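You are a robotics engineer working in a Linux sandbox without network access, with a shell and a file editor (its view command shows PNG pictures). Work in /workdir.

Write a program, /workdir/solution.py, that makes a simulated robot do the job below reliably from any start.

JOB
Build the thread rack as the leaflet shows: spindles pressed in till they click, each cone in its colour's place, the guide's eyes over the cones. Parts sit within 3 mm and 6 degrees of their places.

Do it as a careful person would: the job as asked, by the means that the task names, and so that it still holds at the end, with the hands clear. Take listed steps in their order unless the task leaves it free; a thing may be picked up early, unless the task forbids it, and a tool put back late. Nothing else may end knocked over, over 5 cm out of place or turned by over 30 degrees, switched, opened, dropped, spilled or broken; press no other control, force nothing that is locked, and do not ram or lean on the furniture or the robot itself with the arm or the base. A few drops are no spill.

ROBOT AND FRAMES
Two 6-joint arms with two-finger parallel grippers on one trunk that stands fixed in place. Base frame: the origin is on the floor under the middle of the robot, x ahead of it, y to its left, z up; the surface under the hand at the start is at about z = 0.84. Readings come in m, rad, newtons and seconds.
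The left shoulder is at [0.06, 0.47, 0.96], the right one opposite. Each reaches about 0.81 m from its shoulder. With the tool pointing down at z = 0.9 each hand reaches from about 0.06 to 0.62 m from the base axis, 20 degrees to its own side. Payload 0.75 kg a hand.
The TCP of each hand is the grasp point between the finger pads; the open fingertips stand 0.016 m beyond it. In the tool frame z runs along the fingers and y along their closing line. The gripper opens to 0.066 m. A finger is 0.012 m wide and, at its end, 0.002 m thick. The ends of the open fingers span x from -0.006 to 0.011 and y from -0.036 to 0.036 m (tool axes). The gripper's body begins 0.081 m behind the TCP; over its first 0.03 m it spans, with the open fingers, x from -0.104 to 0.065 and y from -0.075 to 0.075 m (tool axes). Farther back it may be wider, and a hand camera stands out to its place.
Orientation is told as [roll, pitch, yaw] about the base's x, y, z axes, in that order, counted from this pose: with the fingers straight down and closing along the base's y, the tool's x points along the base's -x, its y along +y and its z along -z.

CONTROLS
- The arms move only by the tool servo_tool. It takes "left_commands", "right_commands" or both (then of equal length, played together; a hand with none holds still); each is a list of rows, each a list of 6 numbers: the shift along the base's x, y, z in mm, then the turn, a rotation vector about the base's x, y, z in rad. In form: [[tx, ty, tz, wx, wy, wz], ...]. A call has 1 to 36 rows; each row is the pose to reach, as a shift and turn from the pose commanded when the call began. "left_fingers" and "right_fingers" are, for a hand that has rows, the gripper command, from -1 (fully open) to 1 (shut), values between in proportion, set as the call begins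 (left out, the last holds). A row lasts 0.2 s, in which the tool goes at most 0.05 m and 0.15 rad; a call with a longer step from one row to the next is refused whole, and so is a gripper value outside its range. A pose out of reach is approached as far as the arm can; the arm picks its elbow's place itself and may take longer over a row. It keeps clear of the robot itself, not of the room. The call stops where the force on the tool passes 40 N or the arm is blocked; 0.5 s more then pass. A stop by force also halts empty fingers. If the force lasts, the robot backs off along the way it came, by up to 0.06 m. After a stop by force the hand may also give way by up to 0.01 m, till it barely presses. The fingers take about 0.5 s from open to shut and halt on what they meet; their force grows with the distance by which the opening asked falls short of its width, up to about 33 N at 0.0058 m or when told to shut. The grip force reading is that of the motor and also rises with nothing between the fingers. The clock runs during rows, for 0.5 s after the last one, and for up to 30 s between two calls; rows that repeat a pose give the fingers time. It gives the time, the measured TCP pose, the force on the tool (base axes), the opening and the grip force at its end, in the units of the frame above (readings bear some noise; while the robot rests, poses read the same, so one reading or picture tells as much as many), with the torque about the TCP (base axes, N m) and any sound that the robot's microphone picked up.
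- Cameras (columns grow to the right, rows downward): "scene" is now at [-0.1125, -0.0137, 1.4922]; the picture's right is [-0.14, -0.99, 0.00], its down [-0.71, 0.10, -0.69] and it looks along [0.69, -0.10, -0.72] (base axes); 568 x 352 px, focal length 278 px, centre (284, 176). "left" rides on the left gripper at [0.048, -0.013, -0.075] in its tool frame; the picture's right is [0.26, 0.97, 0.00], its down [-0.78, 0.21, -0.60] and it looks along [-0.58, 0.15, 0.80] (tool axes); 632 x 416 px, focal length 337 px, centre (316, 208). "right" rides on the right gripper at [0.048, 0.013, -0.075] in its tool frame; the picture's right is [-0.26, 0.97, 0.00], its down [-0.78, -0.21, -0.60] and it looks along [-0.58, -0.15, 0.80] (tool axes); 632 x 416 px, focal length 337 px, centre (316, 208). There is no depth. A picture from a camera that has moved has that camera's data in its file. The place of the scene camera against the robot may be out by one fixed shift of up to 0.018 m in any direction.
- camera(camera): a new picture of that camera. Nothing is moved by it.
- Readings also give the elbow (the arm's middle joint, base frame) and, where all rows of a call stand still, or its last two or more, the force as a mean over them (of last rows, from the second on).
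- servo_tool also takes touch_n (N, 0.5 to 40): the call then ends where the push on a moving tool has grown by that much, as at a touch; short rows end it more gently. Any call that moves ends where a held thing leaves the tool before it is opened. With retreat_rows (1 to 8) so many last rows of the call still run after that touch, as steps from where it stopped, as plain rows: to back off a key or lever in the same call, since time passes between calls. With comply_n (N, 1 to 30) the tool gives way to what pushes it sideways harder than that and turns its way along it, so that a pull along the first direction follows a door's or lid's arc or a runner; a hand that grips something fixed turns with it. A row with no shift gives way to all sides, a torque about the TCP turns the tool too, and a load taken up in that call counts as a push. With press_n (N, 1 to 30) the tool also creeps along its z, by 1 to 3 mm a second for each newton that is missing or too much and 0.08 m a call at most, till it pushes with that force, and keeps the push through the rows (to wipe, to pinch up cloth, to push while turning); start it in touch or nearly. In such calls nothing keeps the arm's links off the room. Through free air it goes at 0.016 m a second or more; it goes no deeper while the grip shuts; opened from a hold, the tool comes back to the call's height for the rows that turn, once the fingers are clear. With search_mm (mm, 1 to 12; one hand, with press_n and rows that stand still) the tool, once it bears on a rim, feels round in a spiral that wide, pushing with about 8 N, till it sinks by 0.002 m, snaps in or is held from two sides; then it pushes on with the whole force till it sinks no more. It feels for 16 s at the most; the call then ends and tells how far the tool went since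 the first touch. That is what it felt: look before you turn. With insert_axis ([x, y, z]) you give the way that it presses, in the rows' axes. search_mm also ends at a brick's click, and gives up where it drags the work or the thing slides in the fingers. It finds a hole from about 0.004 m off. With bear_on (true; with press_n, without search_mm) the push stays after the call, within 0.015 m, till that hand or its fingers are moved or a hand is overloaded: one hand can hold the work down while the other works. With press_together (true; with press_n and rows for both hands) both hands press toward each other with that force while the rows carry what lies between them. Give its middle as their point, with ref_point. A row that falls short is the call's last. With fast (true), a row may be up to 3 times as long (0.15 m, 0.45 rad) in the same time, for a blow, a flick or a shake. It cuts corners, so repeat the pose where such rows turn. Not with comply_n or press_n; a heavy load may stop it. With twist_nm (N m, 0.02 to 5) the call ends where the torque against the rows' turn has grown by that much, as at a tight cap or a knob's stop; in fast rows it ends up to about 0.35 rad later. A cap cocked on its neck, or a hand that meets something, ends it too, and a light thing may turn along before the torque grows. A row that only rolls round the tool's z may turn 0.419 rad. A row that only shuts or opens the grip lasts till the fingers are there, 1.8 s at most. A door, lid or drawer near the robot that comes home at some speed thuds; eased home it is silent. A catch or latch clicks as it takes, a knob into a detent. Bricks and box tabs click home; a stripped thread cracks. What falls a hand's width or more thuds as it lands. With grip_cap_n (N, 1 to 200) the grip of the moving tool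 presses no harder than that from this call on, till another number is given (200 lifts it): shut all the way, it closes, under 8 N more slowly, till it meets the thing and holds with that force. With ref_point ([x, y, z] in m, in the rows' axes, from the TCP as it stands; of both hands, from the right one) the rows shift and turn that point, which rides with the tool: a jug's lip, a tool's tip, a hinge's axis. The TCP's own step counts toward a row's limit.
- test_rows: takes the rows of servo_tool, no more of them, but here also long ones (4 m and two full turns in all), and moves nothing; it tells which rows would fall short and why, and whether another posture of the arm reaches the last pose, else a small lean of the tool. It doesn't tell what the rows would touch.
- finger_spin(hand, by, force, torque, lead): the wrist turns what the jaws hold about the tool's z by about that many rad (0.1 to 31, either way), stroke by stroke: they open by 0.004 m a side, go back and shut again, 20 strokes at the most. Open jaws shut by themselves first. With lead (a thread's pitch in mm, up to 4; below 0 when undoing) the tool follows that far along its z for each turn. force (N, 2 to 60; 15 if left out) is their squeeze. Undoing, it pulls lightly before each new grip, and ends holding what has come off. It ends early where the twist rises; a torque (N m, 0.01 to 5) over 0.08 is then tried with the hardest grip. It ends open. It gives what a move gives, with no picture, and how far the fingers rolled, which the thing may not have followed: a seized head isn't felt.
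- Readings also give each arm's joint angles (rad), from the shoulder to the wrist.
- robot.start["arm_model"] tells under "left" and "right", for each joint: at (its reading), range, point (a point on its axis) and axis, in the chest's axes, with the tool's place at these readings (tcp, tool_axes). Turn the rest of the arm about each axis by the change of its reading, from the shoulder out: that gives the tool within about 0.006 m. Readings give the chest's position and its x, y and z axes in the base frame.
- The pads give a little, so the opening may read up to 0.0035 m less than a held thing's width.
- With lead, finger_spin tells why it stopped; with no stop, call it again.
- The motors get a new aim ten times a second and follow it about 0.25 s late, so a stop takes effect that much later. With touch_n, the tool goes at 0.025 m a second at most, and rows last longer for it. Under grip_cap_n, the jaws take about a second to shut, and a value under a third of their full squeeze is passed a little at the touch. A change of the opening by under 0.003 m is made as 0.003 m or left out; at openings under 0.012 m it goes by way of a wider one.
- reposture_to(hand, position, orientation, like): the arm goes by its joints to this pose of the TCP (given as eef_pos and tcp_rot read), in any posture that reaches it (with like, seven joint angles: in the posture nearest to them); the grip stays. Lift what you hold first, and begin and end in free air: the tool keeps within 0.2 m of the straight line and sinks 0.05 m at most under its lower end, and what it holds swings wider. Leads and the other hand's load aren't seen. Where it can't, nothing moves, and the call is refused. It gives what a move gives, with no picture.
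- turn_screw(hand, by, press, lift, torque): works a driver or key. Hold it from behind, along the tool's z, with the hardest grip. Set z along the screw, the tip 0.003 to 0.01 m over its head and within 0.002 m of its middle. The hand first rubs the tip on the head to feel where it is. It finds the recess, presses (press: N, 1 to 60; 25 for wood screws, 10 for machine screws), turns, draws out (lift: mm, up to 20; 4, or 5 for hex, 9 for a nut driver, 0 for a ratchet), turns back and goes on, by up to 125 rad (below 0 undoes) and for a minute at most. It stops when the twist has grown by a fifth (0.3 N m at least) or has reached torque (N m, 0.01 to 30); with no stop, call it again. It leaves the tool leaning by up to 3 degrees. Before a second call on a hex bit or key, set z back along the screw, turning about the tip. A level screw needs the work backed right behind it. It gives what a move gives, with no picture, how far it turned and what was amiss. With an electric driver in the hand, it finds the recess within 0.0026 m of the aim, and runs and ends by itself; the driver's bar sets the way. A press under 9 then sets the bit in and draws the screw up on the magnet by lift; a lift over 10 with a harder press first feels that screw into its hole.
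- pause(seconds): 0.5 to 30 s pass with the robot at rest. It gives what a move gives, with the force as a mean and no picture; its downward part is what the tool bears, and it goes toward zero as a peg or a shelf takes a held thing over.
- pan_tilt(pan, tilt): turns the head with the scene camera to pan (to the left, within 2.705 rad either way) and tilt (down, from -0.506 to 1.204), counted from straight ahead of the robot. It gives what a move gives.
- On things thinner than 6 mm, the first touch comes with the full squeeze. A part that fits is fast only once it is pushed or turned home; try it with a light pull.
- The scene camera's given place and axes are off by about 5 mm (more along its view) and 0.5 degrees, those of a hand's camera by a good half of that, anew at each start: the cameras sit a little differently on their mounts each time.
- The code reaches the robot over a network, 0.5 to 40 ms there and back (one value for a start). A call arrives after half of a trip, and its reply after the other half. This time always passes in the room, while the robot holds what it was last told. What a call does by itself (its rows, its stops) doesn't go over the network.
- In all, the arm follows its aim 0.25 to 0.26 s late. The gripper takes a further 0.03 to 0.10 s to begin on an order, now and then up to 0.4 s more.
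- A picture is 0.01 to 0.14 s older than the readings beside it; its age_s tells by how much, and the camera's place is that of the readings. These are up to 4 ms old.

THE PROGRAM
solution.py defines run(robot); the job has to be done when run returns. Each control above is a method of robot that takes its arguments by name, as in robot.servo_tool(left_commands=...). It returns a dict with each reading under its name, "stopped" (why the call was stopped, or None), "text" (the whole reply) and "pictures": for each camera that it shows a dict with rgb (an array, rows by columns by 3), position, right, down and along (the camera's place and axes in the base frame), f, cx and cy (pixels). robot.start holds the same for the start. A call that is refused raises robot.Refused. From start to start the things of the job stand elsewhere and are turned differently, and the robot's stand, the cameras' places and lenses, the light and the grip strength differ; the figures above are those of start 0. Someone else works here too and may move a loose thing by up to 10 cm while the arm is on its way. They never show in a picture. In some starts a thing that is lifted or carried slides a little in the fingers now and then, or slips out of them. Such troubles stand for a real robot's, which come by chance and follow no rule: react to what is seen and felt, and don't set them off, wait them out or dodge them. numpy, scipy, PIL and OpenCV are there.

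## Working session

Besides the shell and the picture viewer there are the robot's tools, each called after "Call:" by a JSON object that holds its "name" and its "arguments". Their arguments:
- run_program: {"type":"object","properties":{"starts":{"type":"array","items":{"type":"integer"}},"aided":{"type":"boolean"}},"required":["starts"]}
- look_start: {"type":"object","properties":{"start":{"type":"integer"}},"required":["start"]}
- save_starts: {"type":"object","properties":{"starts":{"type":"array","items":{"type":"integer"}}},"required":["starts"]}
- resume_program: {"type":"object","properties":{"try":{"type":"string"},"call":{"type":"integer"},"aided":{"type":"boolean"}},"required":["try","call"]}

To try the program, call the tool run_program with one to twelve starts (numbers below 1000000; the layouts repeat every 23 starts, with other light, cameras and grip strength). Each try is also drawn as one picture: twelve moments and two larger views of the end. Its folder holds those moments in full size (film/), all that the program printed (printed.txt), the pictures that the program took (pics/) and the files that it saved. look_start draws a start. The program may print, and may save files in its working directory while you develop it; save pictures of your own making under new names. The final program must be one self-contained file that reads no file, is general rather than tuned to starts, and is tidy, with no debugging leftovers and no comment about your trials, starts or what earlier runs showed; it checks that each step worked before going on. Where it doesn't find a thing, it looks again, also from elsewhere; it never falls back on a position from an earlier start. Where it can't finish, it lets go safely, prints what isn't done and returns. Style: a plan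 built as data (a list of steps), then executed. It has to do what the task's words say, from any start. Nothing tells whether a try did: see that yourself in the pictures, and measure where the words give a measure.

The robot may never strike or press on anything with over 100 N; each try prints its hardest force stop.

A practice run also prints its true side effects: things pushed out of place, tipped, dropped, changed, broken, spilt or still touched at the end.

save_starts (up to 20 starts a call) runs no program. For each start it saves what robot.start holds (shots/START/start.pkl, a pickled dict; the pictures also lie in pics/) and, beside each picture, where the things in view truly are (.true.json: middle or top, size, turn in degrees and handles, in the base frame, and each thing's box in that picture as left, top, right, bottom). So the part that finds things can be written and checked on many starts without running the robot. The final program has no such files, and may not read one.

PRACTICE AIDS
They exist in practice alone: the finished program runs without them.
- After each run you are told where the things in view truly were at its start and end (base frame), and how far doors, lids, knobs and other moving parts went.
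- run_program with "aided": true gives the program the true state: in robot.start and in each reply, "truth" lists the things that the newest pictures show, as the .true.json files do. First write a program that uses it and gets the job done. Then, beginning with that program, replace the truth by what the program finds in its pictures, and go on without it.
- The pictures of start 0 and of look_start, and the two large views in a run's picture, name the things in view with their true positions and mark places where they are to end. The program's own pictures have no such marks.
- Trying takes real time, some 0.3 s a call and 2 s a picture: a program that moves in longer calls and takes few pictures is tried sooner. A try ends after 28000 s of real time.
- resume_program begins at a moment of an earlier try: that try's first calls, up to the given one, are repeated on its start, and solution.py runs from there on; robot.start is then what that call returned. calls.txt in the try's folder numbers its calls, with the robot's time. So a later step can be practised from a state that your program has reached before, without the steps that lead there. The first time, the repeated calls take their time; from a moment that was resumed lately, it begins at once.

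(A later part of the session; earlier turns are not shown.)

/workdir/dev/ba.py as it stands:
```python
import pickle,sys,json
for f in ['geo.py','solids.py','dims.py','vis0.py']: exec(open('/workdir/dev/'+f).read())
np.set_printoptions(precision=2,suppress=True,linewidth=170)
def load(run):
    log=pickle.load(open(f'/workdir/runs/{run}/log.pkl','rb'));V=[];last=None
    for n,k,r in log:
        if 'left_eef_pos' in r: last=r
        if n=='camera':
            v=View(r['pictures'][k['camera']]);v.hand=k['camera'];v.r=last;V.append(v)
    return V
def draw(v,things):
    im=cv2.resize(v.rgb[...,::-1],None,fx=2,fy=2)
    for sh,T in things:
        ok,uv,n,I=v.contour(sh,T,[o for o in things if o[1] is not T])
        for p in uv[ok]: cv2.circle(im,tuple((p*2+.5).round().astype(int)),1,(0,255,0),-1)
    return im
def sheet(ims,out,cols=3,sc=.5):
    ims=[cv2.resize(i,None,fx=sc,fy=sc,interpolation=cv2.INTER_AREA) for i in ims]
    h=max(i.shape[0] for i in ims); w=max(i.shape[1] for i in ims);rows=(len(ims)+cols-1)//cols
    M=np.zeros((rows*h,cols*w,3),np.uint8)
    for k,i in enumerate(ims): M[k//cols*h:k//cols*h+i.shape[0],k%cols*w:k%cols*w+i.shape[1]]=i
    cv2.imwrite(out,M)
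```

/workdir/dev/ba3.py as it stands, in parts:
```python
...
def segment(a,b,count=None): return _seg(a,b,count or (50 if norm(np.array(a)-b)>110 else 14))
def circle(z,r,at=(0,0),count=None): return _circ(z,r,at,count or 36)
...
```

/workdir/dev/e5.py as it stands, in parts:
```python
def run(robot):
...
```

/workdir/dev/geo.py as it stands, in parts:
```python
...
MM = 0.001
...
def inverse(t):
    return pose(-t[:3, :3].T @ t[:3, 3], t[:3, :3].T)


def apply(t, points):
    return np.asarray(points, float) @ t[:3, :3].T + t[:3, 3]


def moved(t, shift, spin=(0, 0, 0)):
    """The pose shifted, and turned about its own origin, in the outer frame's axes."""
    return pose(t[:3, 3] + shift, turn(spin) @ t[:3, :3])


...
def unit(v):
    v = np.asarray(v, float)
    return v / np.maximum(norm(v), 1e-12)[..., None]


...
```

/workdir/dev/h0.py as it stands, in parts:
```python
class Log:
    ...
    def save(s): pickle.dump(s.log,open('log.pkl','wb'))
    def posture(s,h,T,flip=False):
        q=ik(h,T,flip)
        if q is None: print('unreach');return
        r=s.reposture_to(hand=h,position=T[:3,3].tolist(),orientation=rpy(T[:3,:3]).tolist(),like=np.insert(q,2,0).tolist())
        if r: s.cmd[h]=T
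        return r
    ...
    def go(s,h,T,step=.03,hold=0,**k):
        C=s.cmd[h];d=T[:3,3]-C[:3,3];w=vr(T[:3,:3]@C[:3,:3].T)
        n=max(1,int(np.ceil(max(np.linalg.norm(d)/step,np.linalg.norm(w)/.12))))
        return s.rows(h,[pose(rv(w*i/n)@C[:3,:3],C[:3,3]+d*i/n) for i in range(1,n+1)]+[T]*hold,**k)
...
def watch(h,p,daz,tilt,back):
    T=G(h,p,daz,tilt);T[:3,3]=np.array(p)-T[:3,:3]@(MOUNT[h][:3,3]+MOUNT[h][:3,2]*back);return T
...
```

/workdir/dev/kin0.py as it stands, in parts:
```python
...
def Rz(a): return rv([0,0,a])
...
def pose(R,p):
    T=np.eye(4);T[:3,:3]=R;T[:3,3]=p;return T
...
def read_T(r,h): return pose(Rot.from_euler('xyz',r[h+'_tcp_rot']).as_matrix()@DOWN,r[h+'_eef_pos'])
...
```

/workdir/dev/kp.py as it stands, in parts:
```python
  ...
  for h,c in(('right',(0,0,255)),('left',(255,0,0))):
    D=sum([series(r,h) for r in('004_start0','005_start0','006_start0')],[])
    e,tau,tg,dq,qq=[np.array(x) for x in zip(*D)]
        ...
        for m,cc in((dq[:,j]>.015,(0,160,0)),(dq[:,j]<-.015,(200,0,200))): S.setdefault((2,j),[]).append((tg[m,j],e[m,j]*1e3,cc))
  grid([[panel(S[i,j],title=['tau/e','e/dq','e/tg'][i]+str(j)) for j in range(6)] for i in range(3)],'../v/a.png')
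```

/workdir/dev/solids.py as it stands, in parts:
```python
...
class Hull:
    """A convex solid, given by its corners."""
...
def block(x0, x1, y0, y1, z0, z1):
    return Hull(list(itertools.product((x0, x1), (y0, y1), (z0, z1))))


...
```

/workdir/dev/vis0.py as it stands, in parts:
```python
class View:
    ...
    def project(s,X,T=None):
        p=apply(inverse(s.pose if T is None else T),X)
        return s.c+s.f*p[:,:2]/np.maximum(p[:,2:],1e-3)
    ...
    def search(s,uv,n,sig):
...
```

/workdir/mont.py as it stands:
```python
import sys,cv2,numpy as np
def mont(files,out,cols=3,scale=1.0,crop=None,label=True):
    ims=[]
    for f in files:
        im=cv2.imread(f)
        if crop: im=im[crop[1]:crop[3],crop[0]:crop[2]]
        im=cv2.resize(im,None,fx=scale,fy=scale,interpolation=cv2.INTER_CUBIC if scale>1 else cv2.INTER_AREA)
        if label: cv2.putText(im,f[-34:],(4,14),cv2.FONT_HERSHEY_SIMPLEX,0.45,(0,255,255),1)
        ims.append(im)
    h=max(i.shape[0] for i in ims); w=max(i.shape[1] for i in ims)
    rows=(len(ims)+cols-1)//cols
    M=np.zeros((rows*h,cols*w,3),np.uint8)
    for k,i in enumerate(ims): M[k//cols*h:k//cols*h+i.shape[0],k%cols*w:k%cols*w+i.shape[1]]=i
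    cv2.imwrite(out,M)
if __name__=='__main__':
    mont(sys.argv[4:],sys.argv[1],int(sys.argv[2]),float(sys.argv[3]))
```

View /workdir/v/a.png

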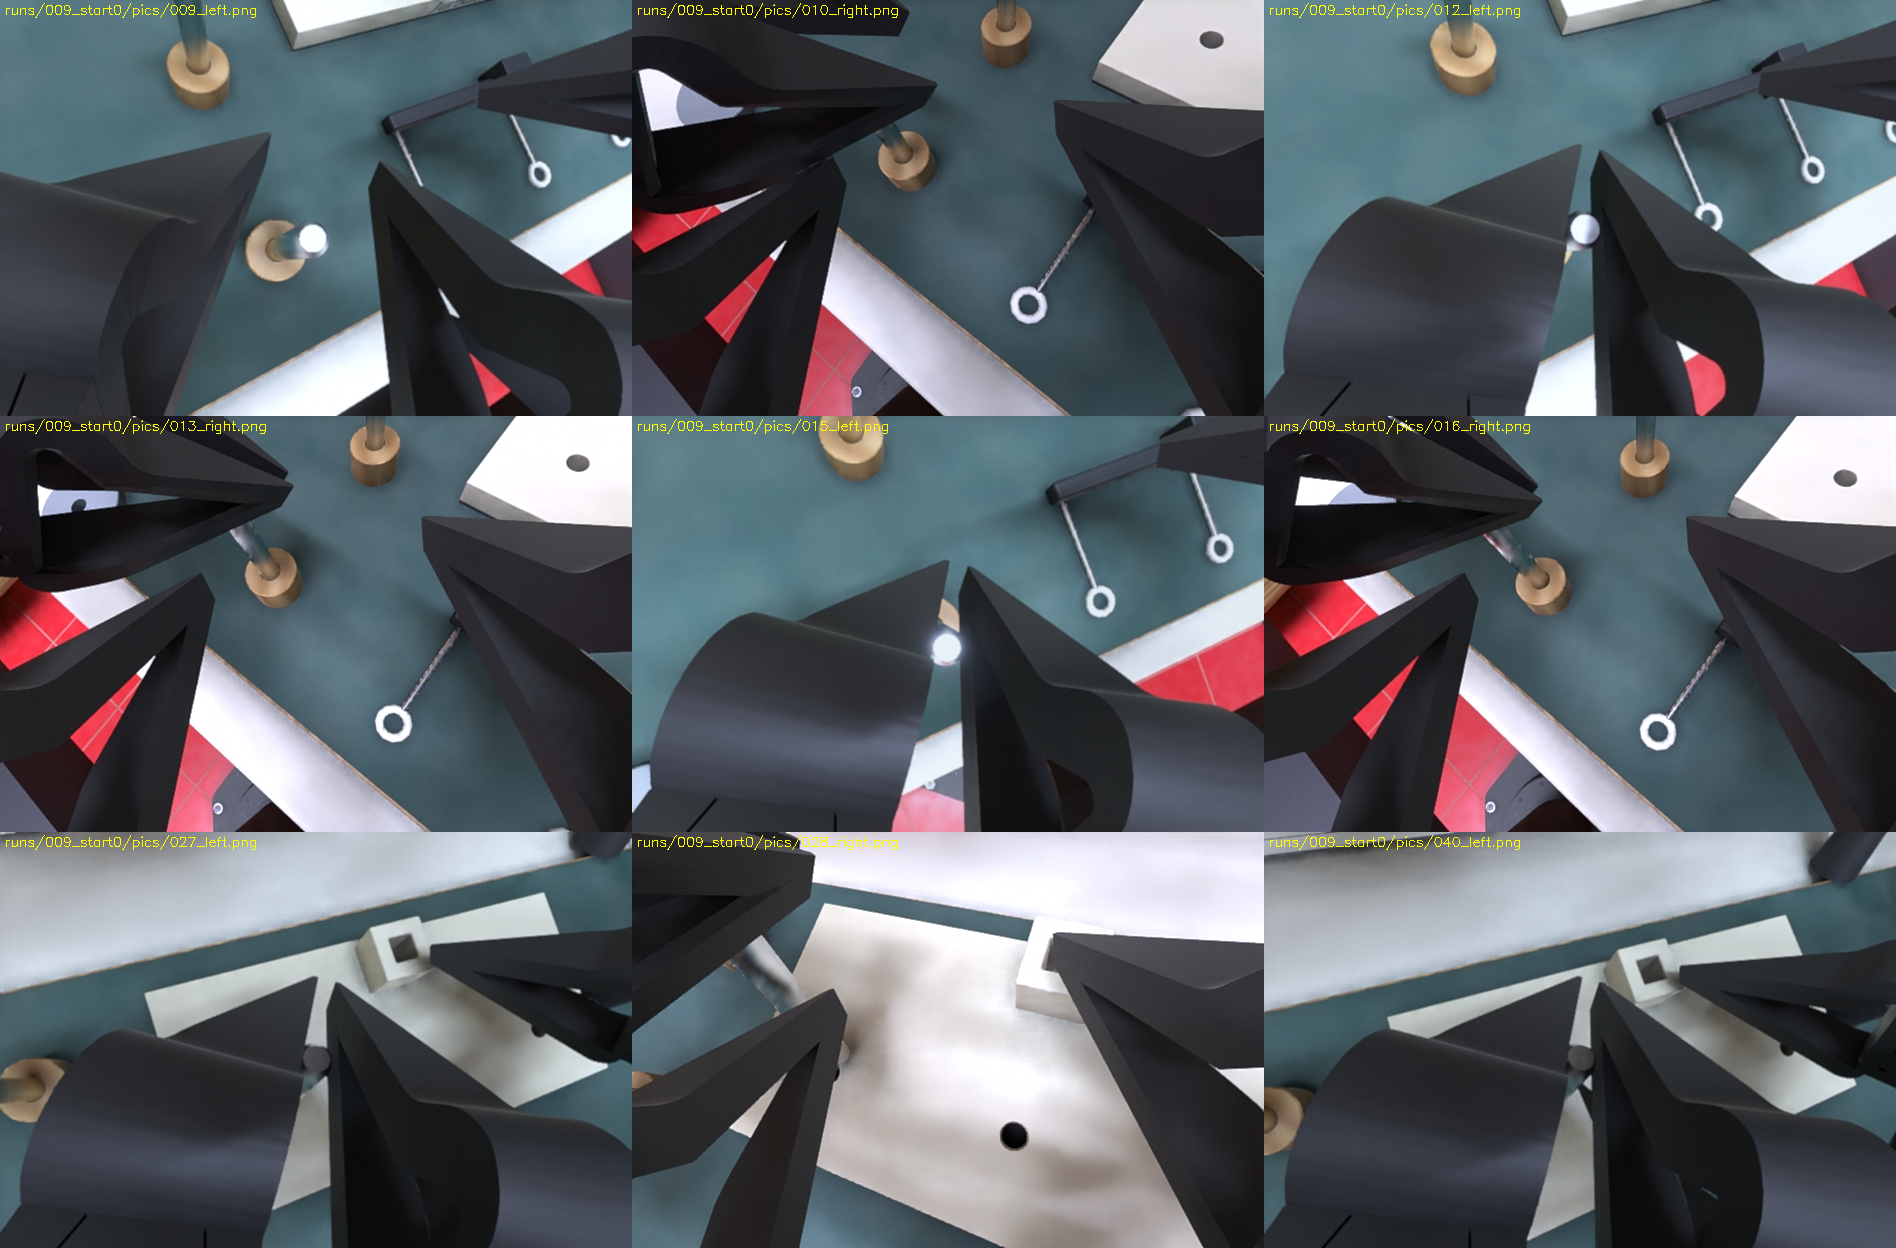

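```bash
cd /workdir; cat > dev/lg.py <<'EOF'
import pickle,sys,numpy as np
np.set_printoptions(precision=1,suppress=True,linewidth=200)
L=pickle.load(open(f'/workdir/runs/{sys.argv[1]}/log.pkl','rb'));h=sys.argv[2]
for i,(n,k,r) in enumerate(L):
    if h+'_eef_pos' in r: print(i,n[:6],r['t'],np.array(k[h+'_commands'][-1][:3]) if h+'_commands' in k else '',r[h+'_eef_pos'],r[h+'_force'],r[h+'_wrist_torque'],r[h+'_gripper_width'],r[h+'_finger_force'],[l for l in r['text'].split('\n') if not l.startswith(('left','right','chest','head','t:'))])
EOF
python3 dev/lg.py 009_start0 left | head -16;python3 dev/lg.py 009_start0 right | head -9
```

```text
0 start 0.0  [0.3425, 0.6986, 1.0774] [0.1, -0.3, -0.3] [-0.03, 0.04, 0.02] 0.066 0.0 []
1 repost 2.4  [0.2803, 0.3505, 1.1463] [3.0, -1.1, 3.3] [-0.03, 0.12, 0.07] 0.066 0.1 []
2 repost 5.1  [0.2799, 0.3491, 1.1465] [0.6, -2.0, 2.7] [0.05, 0.04, 0.14] 0.066 0.1 []
3 servo_ 7.7 [  85. -260. -105.] [0.363, 0.0973, 1.0362] [-2.9, 5.2, -2.3] [0.07, 0.01, 0.11] 0.066 0.0 []
4 servo_ 8.8 [  0.   0. -80.] [0.3705, 0.0907, 0.9824] [1.0, 2.3, 15.5] [-0.09, 0.73, -0.13] 0.0328 0.1 []
5 servo_ 10.3 [  0.   0. -40.] [0.3761, 0.0837, 0.962] [-1.7, 4.8, 27.3] [-0.22, 1.23, -0.18] 0.0328 0.0 []
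6 servo_ 11.2 [-11.1   6.3 -37. ] [0.3757, 0.0868, 0.9391] [-1.5, 6.8, 32.6] [-0.66, 1.14, -0.26] 0.0324 0.1 []
9 servo_ 12.9 [0. 0. 0.] [0.3742, 0.088, 0.9329] [0.7, 9.0, 33.5] [-1.27, 2.07, -0.64] 0.0052 33.0 []
12 servo_ 15.1 [ 0.  0. 75.] [0.3563, 0.1038, 0.9364] [9.4, -8.0, -12.6] [-0.97, 1.08, 0.01] 0.0056 33.0 []
15 servo_ 16.8  [0.3538, 0.1013, 0.9468] [1.9, -1.6, -3.0] [-0.13, 0.01, 0.03] 0.0054 32.8 []
16 servo_ 18.7 [ 149.1 -101.3   18. ] [0.507, 0.0058, 0.964] [-7.0, 10.7, -2.0] [-0.14, -0.06, -0.17] 0.0052 33.2 []
17 servo_ 20.0 [  0.   0. -30.] [0.5127, 0.0022, 0.9565] [0.4, 4.8, 9.8] [-0.4, 0.66, -0.65] 0.0052 33.0 []
18 servo_ 20.7 [  6.  -13.    2.5] [0.5199, -0.0047, 0.9537] [-7.2, 14.8, 7.9] [-0.74, 0.63, -0.88] 0.0052 32.4 []
19 servo_ 21.4 [-1. -7.  4.] [0.5219, -0.0059, 0.9534] [-8.5, 16.4, 5.1] [-0.66, 0.47, -0.86] 0.0052 33.0 []
20 servo_ 22.1 [-2. -6.  4.] [0.5245, -0.0077, 0.9535] [-8.7, 17.8, 4.4] [-0.64, 0.28, -0.87] 0.0052 33.1 []
21 servo_ 22.9 [-4. -4.  4.] [0.5249, -0.008, 0.9534] [-8.3, 18.3, 4.2] [-0.63, 0.34, -0.9] 0.0052 32.7 []
0 start 0.0  [0.315, -0.1603, 1.0851] [-1.3, -0.5, -0.5] [0.0, 0.01, -0.02] 0.066 0.0 []
1 repost 2.4  [0.3147, -0.1606, 1.0853] [-1.0, -1.4, -2.1] [0.04, -0.1, -0.05] 0.066 0.1 []
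2 repost 5.1  [0.3539, 0.0501, 1.0059] [0.3, -0.2, 0.8] [0.01, 0.09, -0.17] 0.066 0.0 []
3 servo_ 7.7  [0.3536, 0.0498, 1.0054] [0.3, 0.6, 2.6] [-0.02, 0.06, -0.13] 0.066 0.0 []
4 servo_ 8.8  [0.3525, 0.0444, 0.9775] [-1.1, -4.3, -10.6] [-0.37, -0.48, 0.17] 0.0658 0.0 []
5 servo_ 10.3  [0.3567, 0.0359, 0.9582] [0.2, -6.8, -18.8] [-0.64, -0.73, 0.23] 0.0656 0.1 []
6 servo_ 11.2  [0.3537, 0.0332, 0.9432] [-0.2, -6.1, -24.8] [-1.05, -0.38, 0.28] 0.066 0.1 []
9 servo_ 12.9  [0.3541, 0.0336, 0.9434] [-1.1, -6.5, -22.5] [-0.12, -1.45, 0.37] 0.0656 0.0 []
12 servo_ 15.1  [0.3425, 0.0449, 0.9487] [-1.7, -0.8, -17.2] [-0.18, -1.0, 0.18] 0.066 0.0 []
```

View /workdir/runs/009_start0/film.png

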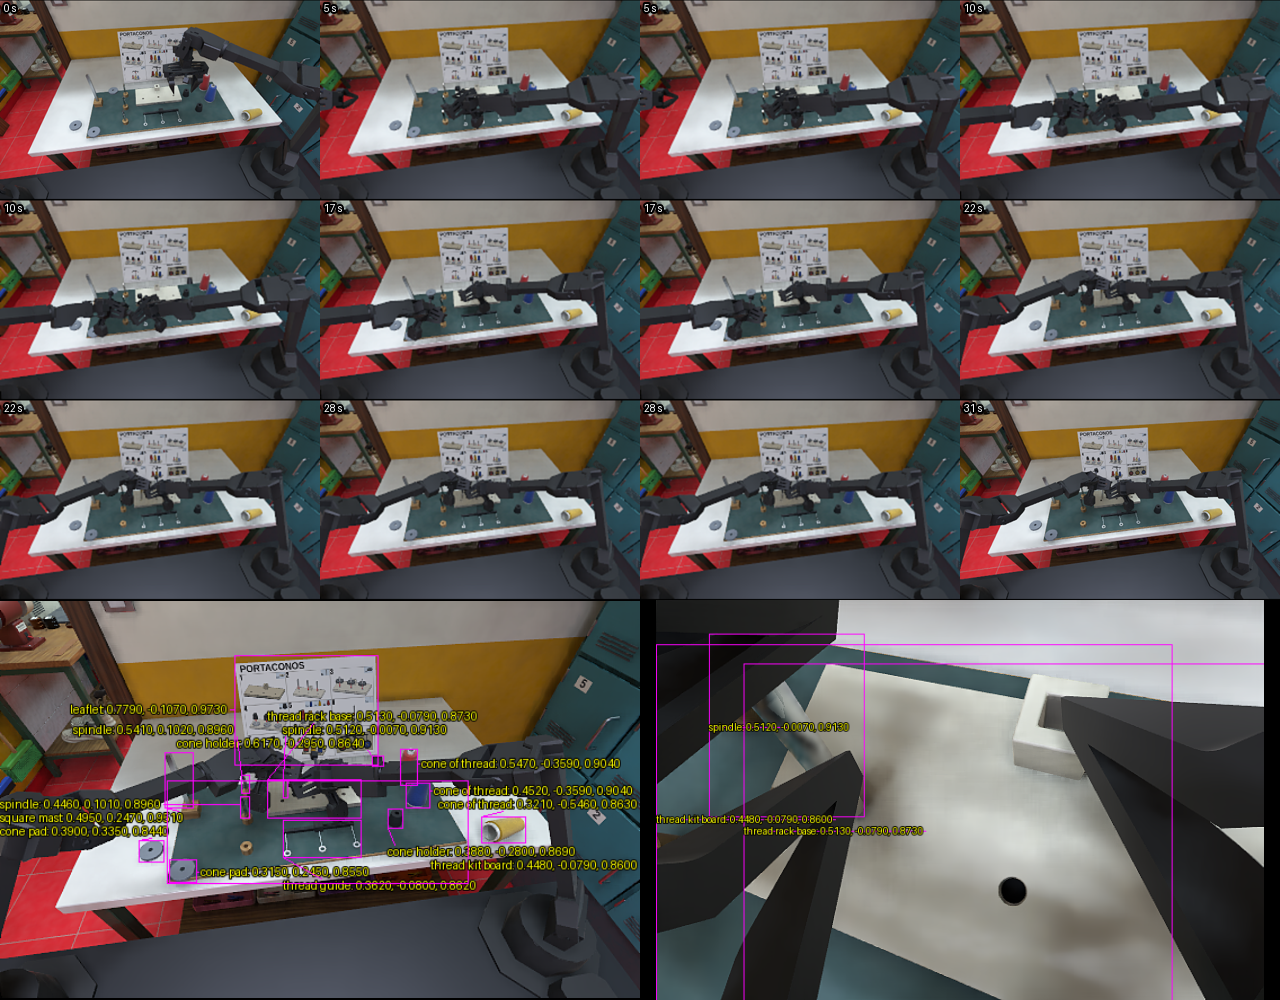

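```bash
cd /workdir/dev; cat > f1.py <<'EOF'
exec(open('ba.py').read())
import kin0
V=[v for v in load('004_start0') if v.hand=='right']
for i,v in enumerate(V): print(i,v.r['right_gripper_width'],end='; ')
v=V[-1];M=inverse(kin0.read_T(v.r,'right'))@v.read;print(M*[1,1,1,1000],v.f,v.c)
def tri(obs):
    def f(p):
        return np.concatenate([v.project(np.array([[p[0],s*(w/2+p[1]),p[2]]])*MM,M)[0]-uv for s,w,uv in obs])
    r=optimize.least_squares(f,[0,0,0.]);return r.x,np.abs(r.fun).max()
print('A',tri([(-1,66,(200,157)),(1,66,(423,100)),(-1,33,(251,144)),(1,33,(364,116)),(1,0,(305,131))]))
print('B',tri([(-1,66,(213,183)),(1,66,(424,133)),(-1,33,(263,172)),(1,33,(368,145))]))
print('K',tri([(-1,66,(45,270)),(1,66,(575,157)),(-1,33,(128,251)),(1,33,(440,186))]))
print('H',tri([(-1,66,(186,210)),(1,66,(452,150))]))
for s in range(0,23,3):
    st=pickle.load(open(f'../shots/{s}/start.pkl','rb'))
    for h in('left','right'):
        u=View(st['pictures'][h]);m=inverse(kin0.read_T(st,h))@u.read;print(s,h,m[:3,3]*1000,m[:3,2]*100,m[:3,0]*100,u.f,u.c,u.rgb.shape)
EOF
python3 f1.py; cd ..; python3 mont.py v/a.png 4 0.75 $(for i in 1 2 3 4 5 6; do echo shots/$i/pics/*left.png shots/$i/pics/*right.png; done)
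```

```text
0 0.066; 1 0.066; 2 0.066; 3 0.066; 4 0.066; 5 0.066; 6 0.066; 7 0.066; 8 0.066; 9 0.066; 10 0.066; 11 0.066; 12 0.066; 13 0.066; 14 0.05; 15 0.033; 16 0.016; 17 0.0; 18 0.066; [[  -0.26   -0.78   -0.58   48.29]
 [   0.97   -0.21   -0.15   14.19]
 [  -0.     -0.6     0.8   -73.67]
 [   0.      0.      0.   1000.  ]] 337.4 [315.5 207.5]
A (array([ 8.31,  1.53, 22.31]), np.float64(4.552348130093662))
B (array([-2.84,  2.03, 24.37]), np.float64(3.6159308481334165))
K (array([ 18.87,   8.54, -33.82]), np.float64(4.770693090906434))
H (array([-1.03,  6.06,  7.74]), np.float64(0.19027584712478074))
0 left [ 48.2  -12.6  -75.41] [-57.84  15.15  80.16] [25.42 96.72  0.07] 337.4 [315.5 207.5] (416, 632, 3)
0 right [ 47.23  11.69 -74.41] [-57.65 -15.48  80.23] [-25.76  96.63   0.13] 337.4 [315.5 207.5] (416, 632, 3)
3 left [ 47.88 -12.9  -75.37] [-57.58  15.45  80.29] [25.79 96.62 -0.1 ] 337.4 [315.5 207.5] (416, 632, 3)
3 right [ 49.63  13.78 -74.55] [-57.71 -15.24  80.23] [-25.5   96.69   0.02] 337.4 [315.5 207.5] (416, 632, 3)
6 left [ 48.29 -12.8  -75.62] [-57.59  15.51  80.27] [25.66 96.65 -0.27] 337.4 [315.5 207.5] (416, 632, 3)
6 right [ 47.48  14.34 -74.7 ] [-57.61 -15.16  80.32] [-25.63  96.66  -0.14] 337.4 [315.5 207.5] (416, 632, 3)
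9 left [ 48.23 -12.74 -75.3 ] [-57.67  15.27  80.25] [25.54 96.68 -0.04] 337.4 [315.5 207.5] (416, 632, 3)
9 right [ 47.38  11.44 -74.54] [-57.75 -15.27  80.2 ] [-25.73  96.63  -0.13] 337.4 [315.5 207.5] (416, 632, 3)
12 left [ 48.04 -12.61 -75.38] [-57.66  15.31  80.26] [25.77 96.62  0.08] 337.4 [315.5 207.5] (416, 632, 3)
12 right [ 49.47  13.3  -74.58] [-57.65 -15.17  80.29] [-25.41  96.72   0.03] 337.4 [315.5 207.5] (416, 632, 3)
15 left [ 48.14 -12.52 -75.32] [-57.65  15.3   80.26] [25.59 96.67 -0.05] 337.4 [315.5 207.5] (416, 632, 3)
15 right [ 47.27  12.15 -74.52] [-57.73 -15.19  80.23] [-25.61  96.67  -0.13] 337.4 [315.5 207.5] (416, 632, 3)
18 left [ 48.2  -12.66 -75.48] [-57.45  15.39  80.39] [25.74 96.63 -0.1 ] 337.4 [315.5 207.5] (416, 632, 3)
18 right [ 46.64  12.24 -74.52] [-57.45 -15.29  80.41] [-25.69  96.64   0.02] 337.4 [315.5 207.5] (416, 632, 3)
21 left [ 48.44 -12.37 -75.23] [-57.62  15.21  80.31] [25.49 96.7  -0.03] 337.4 [315.5 207.5] (416, 632, 3)
21 right [ 46.82  12.8  -74.47] [-57.71 -15.18  80.24] [-25.58  96.67  -0.11] 337.4 [315.5 207.5] (416, 632, 3)
```

View /workdir/v/a.png

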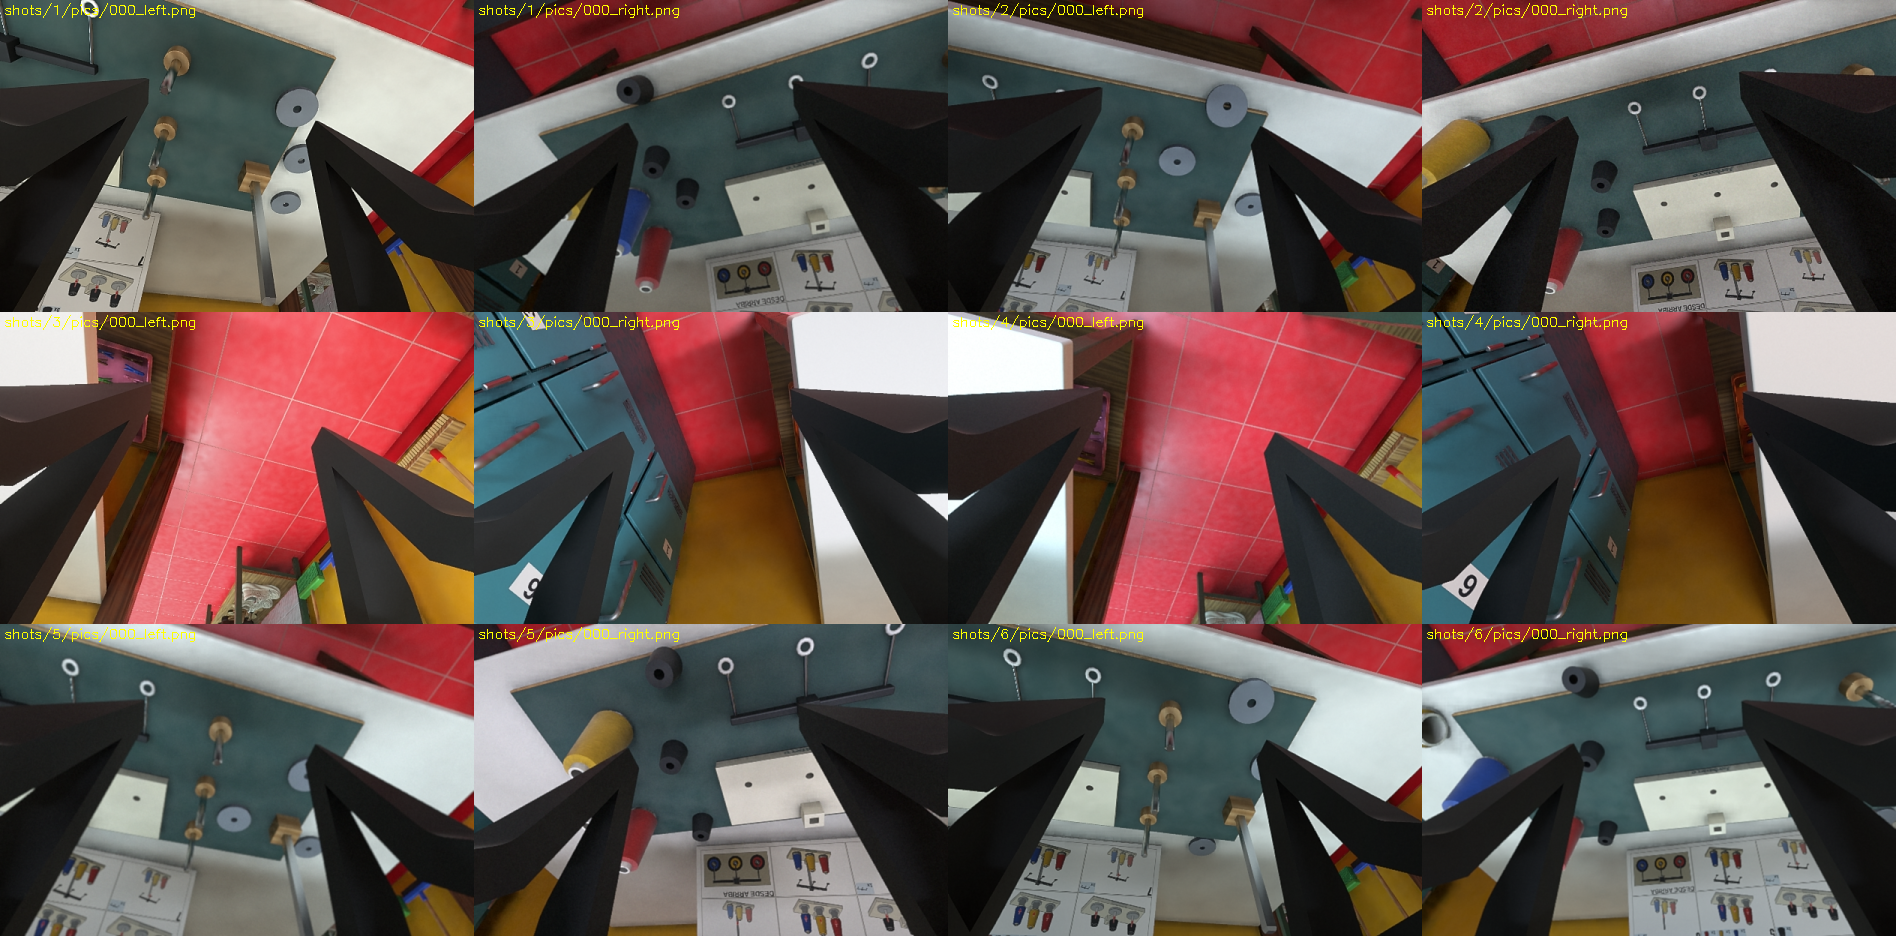

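```bash
cd /workdir/dev; cat > f2.py <<'EOF'
exec(open('ba.py').read())
import kin0
def lin(v):
    im=(v.rgb/np.float32(255))**2.2;im=(im*255/2.2*2**1.2).astype(np.float32)*4;y=im.mean(2,keepdims=True);v.im=cv2.GaussianBlur(y+1.5*(im-y),(0,0),.6)
def nominal(s):
    R=np.array([[-.2562*s,.9666,0],[-.776,-.2057*s,-.5965],[-.5766,-.153*s,.8026]]).T;u,_,v=np.linalg.svd(R);return pose((.048,.013*s,-.075),u@v)
G=[]
for s in range(23):
    st=pickle.load(open(f'../shots/{s}/start.pkl','rb'))
    for h in('left','right'):
        u=View(st['pictures'][h]);u.w=66;G.append([nominal(1 if h=='right' else -1),[u],np.zeros(6)])
for run in('004_start0','005_start0'):
  for v in load(run):
    if v.hand!='scene':
        v.w=v.r[v.hand+'_gripper_width']*1000
        if 10<v.w<65 or run[2]=='4' and len(G[v.hand=='right'][1])<5: G[v.hand=='right'][1].append(v)
for g in G:
    for v in g[1]: lin(v)
print([v.w for v in G[1][1]])
P=dict(ax=9,ay=0,az=16,bx=-2,by=0,bz=16,kx=19,ky=5,lx=-21,ly=5,ox=19,oy=22,hx=4,hy=1,hz=2,ix=10,iy=5)
def edges(p,side,w):
    p=type('P',(),p);A=(p.ax,p.ay,p.az);B=(p.bx,p.by,p.bz);K=(p.kx,p.ky,-35);L=(p.lx,p.ly,-35);O=(p.ox,p.oy,-35)
    E=[segment(A,B,6),segment(B,L,25),segment(A,O,25),segment(A,K,15)]
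    X=np.vstack([e[0] for e in E]);D=np.vstack([e[1] for e in E])
    return (X+[0,w/2000,0])*[1,side,1],D*[1,side,1],np.repeat(range(4),[6,25,25,15])
def proj(g,v,p,d=0):
    x=g[2]+d;C=moved(g[0],x[:3]*.001,x[3:]*.003)
    E=[edges(p,s,v.w) for s in(-1,1)];X=np.vstack([e[0] for e in E]);D=np.vstack([e[1] for e in E])
    uv=v.project(X,C);t=unit(v.project(X+D*1e-4,C)-uv);return uv,np.c_[-t[:,1],t[:,0]],np.r_[E[0][2],E[1][2]]
keys=[k for k in P if k[0] in 'abklo']
man=[(66,[(200,157),(213,183),(423,100),(424,133)],[(167,416),(574,416)],[(50,232),(632,112)]),(33,[(251,144),(263,172),(364,116),(368,145)],[(236,416),(467,416)],[])]
v0=G[1][1][0]
def f(x):
    p={**P,**dict(zip(keys,x[6:]))};C=moved(G[1][0],x[:3]*.001,x[3:6]*.003);r=[x[:6]/3,(x[6:]-[P[k] for k in keys])*[1 if k in('ay','by','az','bz') else .05 for k in keys]]
    q=type('P',(),p)
    for w,pts,low,top in man:
        pr=lambda X,s:v0.project(np.array([[X[0],s*(w/2+X[1]),X[2]]])*MM,C)[0]
        A=(q.ax,q.ay,q.az);B=(q.bx,q.by,q.bz)
        r+=[pr(X,s)-u for (X,s),u in zip([(A,-1),(B,-1),(A,1),(B,1)],pts)]
        for S,E,us in((B,(q.lx,q.ly,-35),low),(A,(q.ox,q.oy,-35),top),(A,(q.kx,q.ky,-35),[(45,270),(575,157)] if w==66 else [(128,251),(440,186)])):
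            for s,u in zip((-1,1),us):
                t=unit(pr(E,s)-pr(S,s));d=u-pr(S,s);r.append([t[0]*d[1]-t[1]*d[0]])
    return np.concatenate(r)
r=optimize.least_squares(f,np.r_[np.zeros(6),[P[k] for k in keys]]);print(r.x,np.abs(r.fun).max());P.update(zip(keys,r.x[6:]));G[1][2]=r.x[:6]
def step(sig,free):
    N=len(keys)+6*len(G);H=np.eye(N)*1e-3;b=np.zeros(N);allr=[]
    for gi,g in enumerate(G):
        o=len(keys)+6*gi;H[o:o+6,o:o+6]+=np.eye(6)/4*.2;b[o:o+6]-=g[2]/4*.2
        for v in g[1]:
            uv,n,I=proj(g,v,P);ok=(uv>4).all(1)&(uv<[627,411]).all(1)&((I!=2)|(v.w>45))
            off,gr=v.search(uv,n,sig);w=ok*gr**2/(gr**2+36)*np.where(I==3,.1,1)/(1+(off/(sig/3))**2)
            J=np.zeros((len(uv),N))
            if free:
                for j,k in enumerate(keys): J[:,j]=((proj(g,v,{**P,k:P[k]+.01})[0]-uv)*n).sum(1)/.01
            for a in range(6): J[:,o+a]=((proj(g,v,P,np.eye(6)[a]*.01)[0]-uv)*n).sum(1)/.01
            H+=J.T@(J*w[:,None]);b+=J.T@(off*w);allr.append(off[ok&(I<3)])
    x=np.linalg.solve(H,b)
    for j,k in enumerate(keys): P[k]+=x[j]
    for gi,g in enumerate(G): g[2]=g[2]+x[len(keys)+6*gi:][:6]
    return np.median(np.abs(np.concatenate(allr)))
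for sig in(20,20,14,10,8,6,4,3): print(round(step(sig,False),2),end=' ')
for sig in(4,3,3,2,2,1.5,1,1): print(round(step(sig,True),2),end=' ')
print({k:round(float(P[k]),2) for k in keys})
X=np.array([g[2] for g in G]);print(X[::2].mean(0),X[::2].std(0),X[1::2].mean(0),X[1::2].std(0),X[:2],np.abs(X).max(0))
ims=[]
for g,v in [(G[1],v) for v in G[1][1][4:8]]+[(g,g[1][0]) for g in G[2:10]]:
    im=(255*(v.rgb[...,::-1]/255)**.6).astype(np.uint8).copy()
    for p in proj(g,v,P)[0]: cv2.circle(im,tuple(p.round().astype(int)),1,(0,255,0),-1)
    ims.append(im)
sheet(ims,'../v/a.png',4,.75);pickle.dump((P,[(g[0],g[2]) for g in G]),open('f2.pkl','wb'))
EOF
time python3 f2.py
```

```text
[66, 66.0, 66.0, 66.0, 66.0, 50.0, 33.0, 16.0, 50.0, 33.0, 20.0]
[ -0.23   1.13  -0.25   2.2    0.04   2.76   9.64   0.53  16.45   0.43   0.07  15.59  19.55   6.45 -18.24   4.98  22.86  14.22] 2.3102285571506087
4.07 0.89 0.57 0.47 0.42 0.39 0.36 0.34 0.33 0.13 0.09 0.09 0.08 0.08 0.08 0.08 {'ax': 9.54, 'ay': 0.32, 'az': 16.35, 'bx': -0.56, 'by': -0.05, 'bz': 15.44, 'kx': 18.75, 'ky': 5.7, 'lx': -18.54, 'ly': 4.93, 'ox': 20.12, 'oy': 21.91}
[ 0.07 -0.22 -0.25 -0.91  0.08 -3.11] [1.78 1.71 3.08 0.92 1.79 4.93] [-0.07  0.17  0.25  0.22 -0.08  1.72] [1.82 1.35 2.72 1.   0.85 1.27] [[ 2.65 -1.77  1.85  0.12  1.23 -2.66]
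 [-0.68  0.43 -0.87  0.36 -0.    0.51]] [ 3.84  5.28  7.75  3.07  7.09 25.44]
real	0m6.416s
user	0m10.673s
sys	0m0.399s
```

View /workdir/v/a.png

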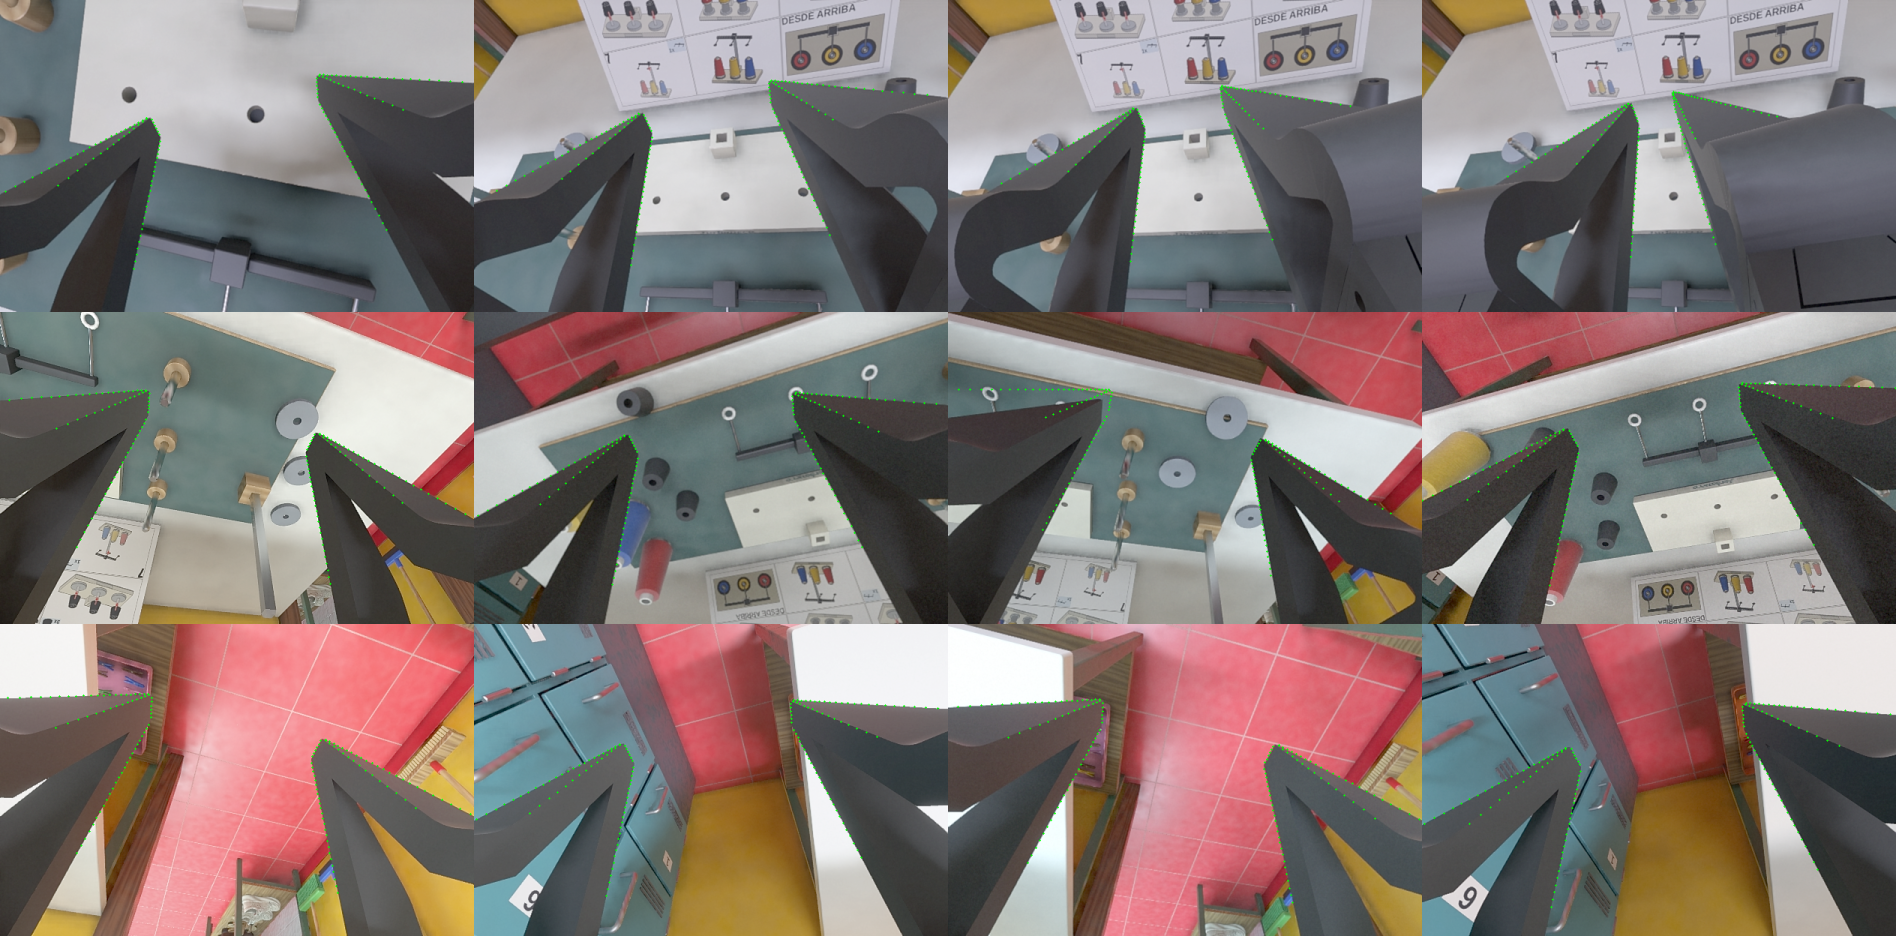

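```bash
cd /workdir/dev; cat > f3.py <<'EOF'
exec(open('ba.py').read())
P,G=pickle.load(open('f2.pkl','rb'));C=moved(G[1][0],G[1][1][:3]*.001,G[1][1][3:]*.003)
def back(uv,w,side,y0=1.6,sl=.1):
    d=C[:3,:3]@np.r_[(np.array(uv)-[315.5,207.5])/337.4,1];o=C[:3,3]*1000
    n=np.array([0,side,sl]);t=(w/2+y0-n@o)/(n@d);return (o+t*d)*[1,side,1]-[0,w/2,0]
for uv in[(128,251),(65,255),(35,270),(15,300),(9,345),(20,385),(45,416)]: print('inner',back(uv,33,-1))
for uv in[(365-0,645/1.5*0+229)]: pass
for uv in[(243,229),(203,228),(180,245),(169,300),(177,360),(205,400)]: print('inner0',back(uv,0,-1))
for uv in[(478,161),(520,185),(550,250),(559,322)]:
    for y0 in (16,18,20): print('outer0',back(uv,0,1,y0*0+y0/18*7,.42),end='')
    print()
EOF
python3 f3.py
cat > e6.py <<'EOF'
def run(robot):
    L=Log(robot);h='left';o='right'
    try:
        L.posture(o,G(o,(.30,-.2,1.2),-15,60));L.posture(h,G(h,(.30,.22,1.22),15,60))
        L.go(o,watch(o,(.30,.15,1.2),-15,88,.36))
        for daz,tilt,p in((15,60,(.30,.12,1.16)),(-30,20,(.28,.2,1.08)),(45,30,(.38,.2,1.10)),(45,80,(.42,.18,1.18))):
            L.go(h,G(h,p,daz,tilt));L.camera(camera=o);L.camera(camera='scene')
        L.go(h,G(h,(.42,.18,1.18),45,80),left_fingers=1,hold=3);L.camera(camera=o);L.camera(camera=h);L.camera(camera='scene')
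        T=G(h,(.42,.18,1.18),45,80);L.go(h,pose(T[:3,:3]@Rz(-1.5),T[:3,3]),left_fingers=-1);L.camera(camera=o);L.camera(camera='scene')
    finally: L.save()
EOF
cd ..; cat dev/kin0.py dev/h0.py dev/e6.py > solution.py
```

```text
inner [ 20.95   5.6  -40.01]
inner [ 27.45   6.3  -47.02]
inner [ 28.75   6.65 -50.5 ]
inner [ 28.05   6.99 -53.9 ]
inner [ 25.36   7.32 -57.25]
inner [ 21.7    7.54 -59.41]
inner [ 17.14   7.65 -60.48]
inner0 [ 18.78   5.36 -37.63]
inner0 [ 25.85   6.13 -45.27]
inner0 [ 27.55   6.58 -49.85]
inner0 [ 25.28   7.11 -55.09]
inner0 [ 20.71   7.46 -58.62]
inner0 [ 14.04   7.54 -59.43]
outer0 [ 26.73  25.19 -45.16]outer0 [ 26.08  25.56 -44.19]outer0 [ 25.43  25.93 -43.23]
outer0 [ 26.3   27.16 -49.85]outer0 [ 25.64  27.59 -49.03]outer0 [ 24.97  28.02 -48.21]
outer0 [ 20.91  28.62 -53.34]outer0 [ 20.08  29.1  -52.62]outer0 [ 19.25  29.58 -51.91]
outer0 [ 12.44  29.51 -55.44]outer0 [ 11.34  30.01 -54.79]outer0 [ 10.24  30.52 -54.15]
```

Call:
{"name": "run_program", "arguments": {"starts": [0], "aided": true}}

```text
start 0: the program ran to its end; ended at 20 s after 22 calls; force stops 0; side effects: none; picture: runs/010_start0/film.png
truly, at the start (base frame, m): cone pad middle [0.33, 0.235, 0.855], turned 109.0 degrees; cone holder middle [0.515, -0.251, 0.869], turned -86.0 degrees; cone pad middle [0.39, 0.335, 0.844], turned -67.0 degrees; cone holder middle [0.397, -0.29, 0.869], turned -49.0 degrees; cone pad middle [0.606, 0.165, 0.855], turned 38.0 degrees; cone holder middle [0.622, -0.303, 0.865], turned 106.0 degrees; cone of thread middle [0.555, -0.37, 0.904], turned -90.0 degrees; cone of thread middle [0.321, -0.546, 0.863], turned -173.0 degrees; cone of thread middle [0.46, -0.37, 0.904], turned -90.0 degrees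; square mast middle [0.51, 0.235, 0.951], turned -90.0 degrees; thread guide middle [0.374, -0.09, 0.862], turned -90.0 degrees; spindle middle [0.365, 0.09, 0.896], turned -90.0 degrees; spindle middle [0.46, 0.09, 0.896], turned -90.0 degrees; spindle middle [0.555, 0.09, 0.896], turned -90.0 degrees; thread kit board middle [0.46, -0.09, 0.86], turned -90.0 degrees; thread rack base middle [0.525, -0.09, 0.873], turned -90.0 degrees
truly, at the end (base frame, m): cone pad middle [0.33, 0.235, 0.855], turned 109.0 degrees; cone holder middle [0.515, -0.251, 0.869], turned -86.0 degrees; cone pad middle [0.39, 0.335, 0.844], turned -67.0 degrees; cone holder middle [0.397, -0.29, 0.869], turned -49.0 degrees; cone pad middle [0.606, 0.165, 0.855], turned 38.0 degrees; cone holder middle [0.622, -0.303, 0.865], turned 106.0 degrees; cone of thread middle [0.555, -0.37, 0.904], turned -90.0 degrees; cone of thread middle [0.321, -0.546, 0.863], turned -173.0 degrees; cone of thread middle [0.46, -0.37, 0.904], turned -90.0 degrees; square mast middle [0.51, 0.235, 0.951], turned -90.0 degrees; thread guide middle [0.374, -0.09, 0.862], turned -90.0 degrees; spindle middle [0.365, 0.09, 0.896], turned -90.0 degrees; spindle middle [0.46, 0.09, 0.896], turned -90.0 degrees; spindle middle [0.555, 0.09, 0.896], turned -90.0 degrees; thread kit board middle [0.46, -0.09, 0.86], turned -90.0 degrees; thread rack base middle [0.525, -0.09, 0.873], turned -90.0 degrees
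```

```bash
cd /workdir/dev; cat > f4.py <<'EOF'
exec(open('ba.py').read())
import kin0
V=load('010_start0')
def mirrored(c): return Hull([(x,s*y,z) for x,y,z in c for s in(-1,1)])
def finger(w,s):
    parts=[[(9.6,0,16.3),(-.6,0,15.6),(9.6,1.5,16.3),(-.6,1.5,15.6),(19.5,5.4,-38),(20.5,23,-38),(-19.5,5.2,-38),(-19.5,23,-38)],
      [(x,y,z) for x,z in((20,-37),(27.5,-45),(28.8,-52),(24,-59),(14,-66),(-19.5,-37),(-23,-52),(-20,-66)) for y in(1.6-.1*z,7-.43*z)],
      list(itertools.product((-18,18),(-5,33),(-61,-83)))]
    return [Hull([(x,s*(y+w/2),z) for x,y,z in p]) for p in parts]
body=[block(-30,30,-75,75,-111,-81),block(-30,30,-30,30,-175,-111),mirrored([(-60,24,-100),(-100,24,-83),(-110,24,-105),(-70,24,-125),(-30,24,-140),(-30,24,-111)]),block(35,65,-28,2,-100,-70)]
def wire(im,v,hull,T,c):
    X=apply(T,hull.corners);ch=spatial.ConvexHull(hull.corners)
    if apply(inverse(v.pose),X)[:,2].min()<.02: return
    uv=v.project(X)*2+.5
    for i,(s,nb) in enumerate(zip(ch.simplices,ch.neighbors)):
        for k in range(3):
            if ch.equations[i,:3]@ch.equations[nb[k],:3]<.98:
                a,b=np.delete(s,k);cv2.line(im,tuple(uv[a].astype(int)),tuple(uv[b].astype(int)),c,1,cv2.LINE_AA)
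ims=[]
for v in V:
    if v.hand=='left': continue
    im=cv2.resize((255*(v.rgb[...,::-1]/255)**.55).astype(np.uint8),None,fx=2,fy=2,interpolation=cv2.INTER_CUBIC)
    for h in('left','right'):
        if h==v.hand: continue
        T=kin0.read_T(v.r,h);w=v.r[h+'_gripper_width']*1000
        for b in finger(w,1)+finger(w,-1): wire(im,v,b,T,(0,255,0))
        for b in body: wire(im,v,b,T,(0,255,255))
    ims.append(im)
sheet([ims[i] for i in(0,2,4,6,8,10)],'../v/a.png',2,.75);sheet([ims[i] for i in(1,5,7,11)],'../v/b.png',2,.85)
EOF
python3 f4.py
```

```text
(no output)
```

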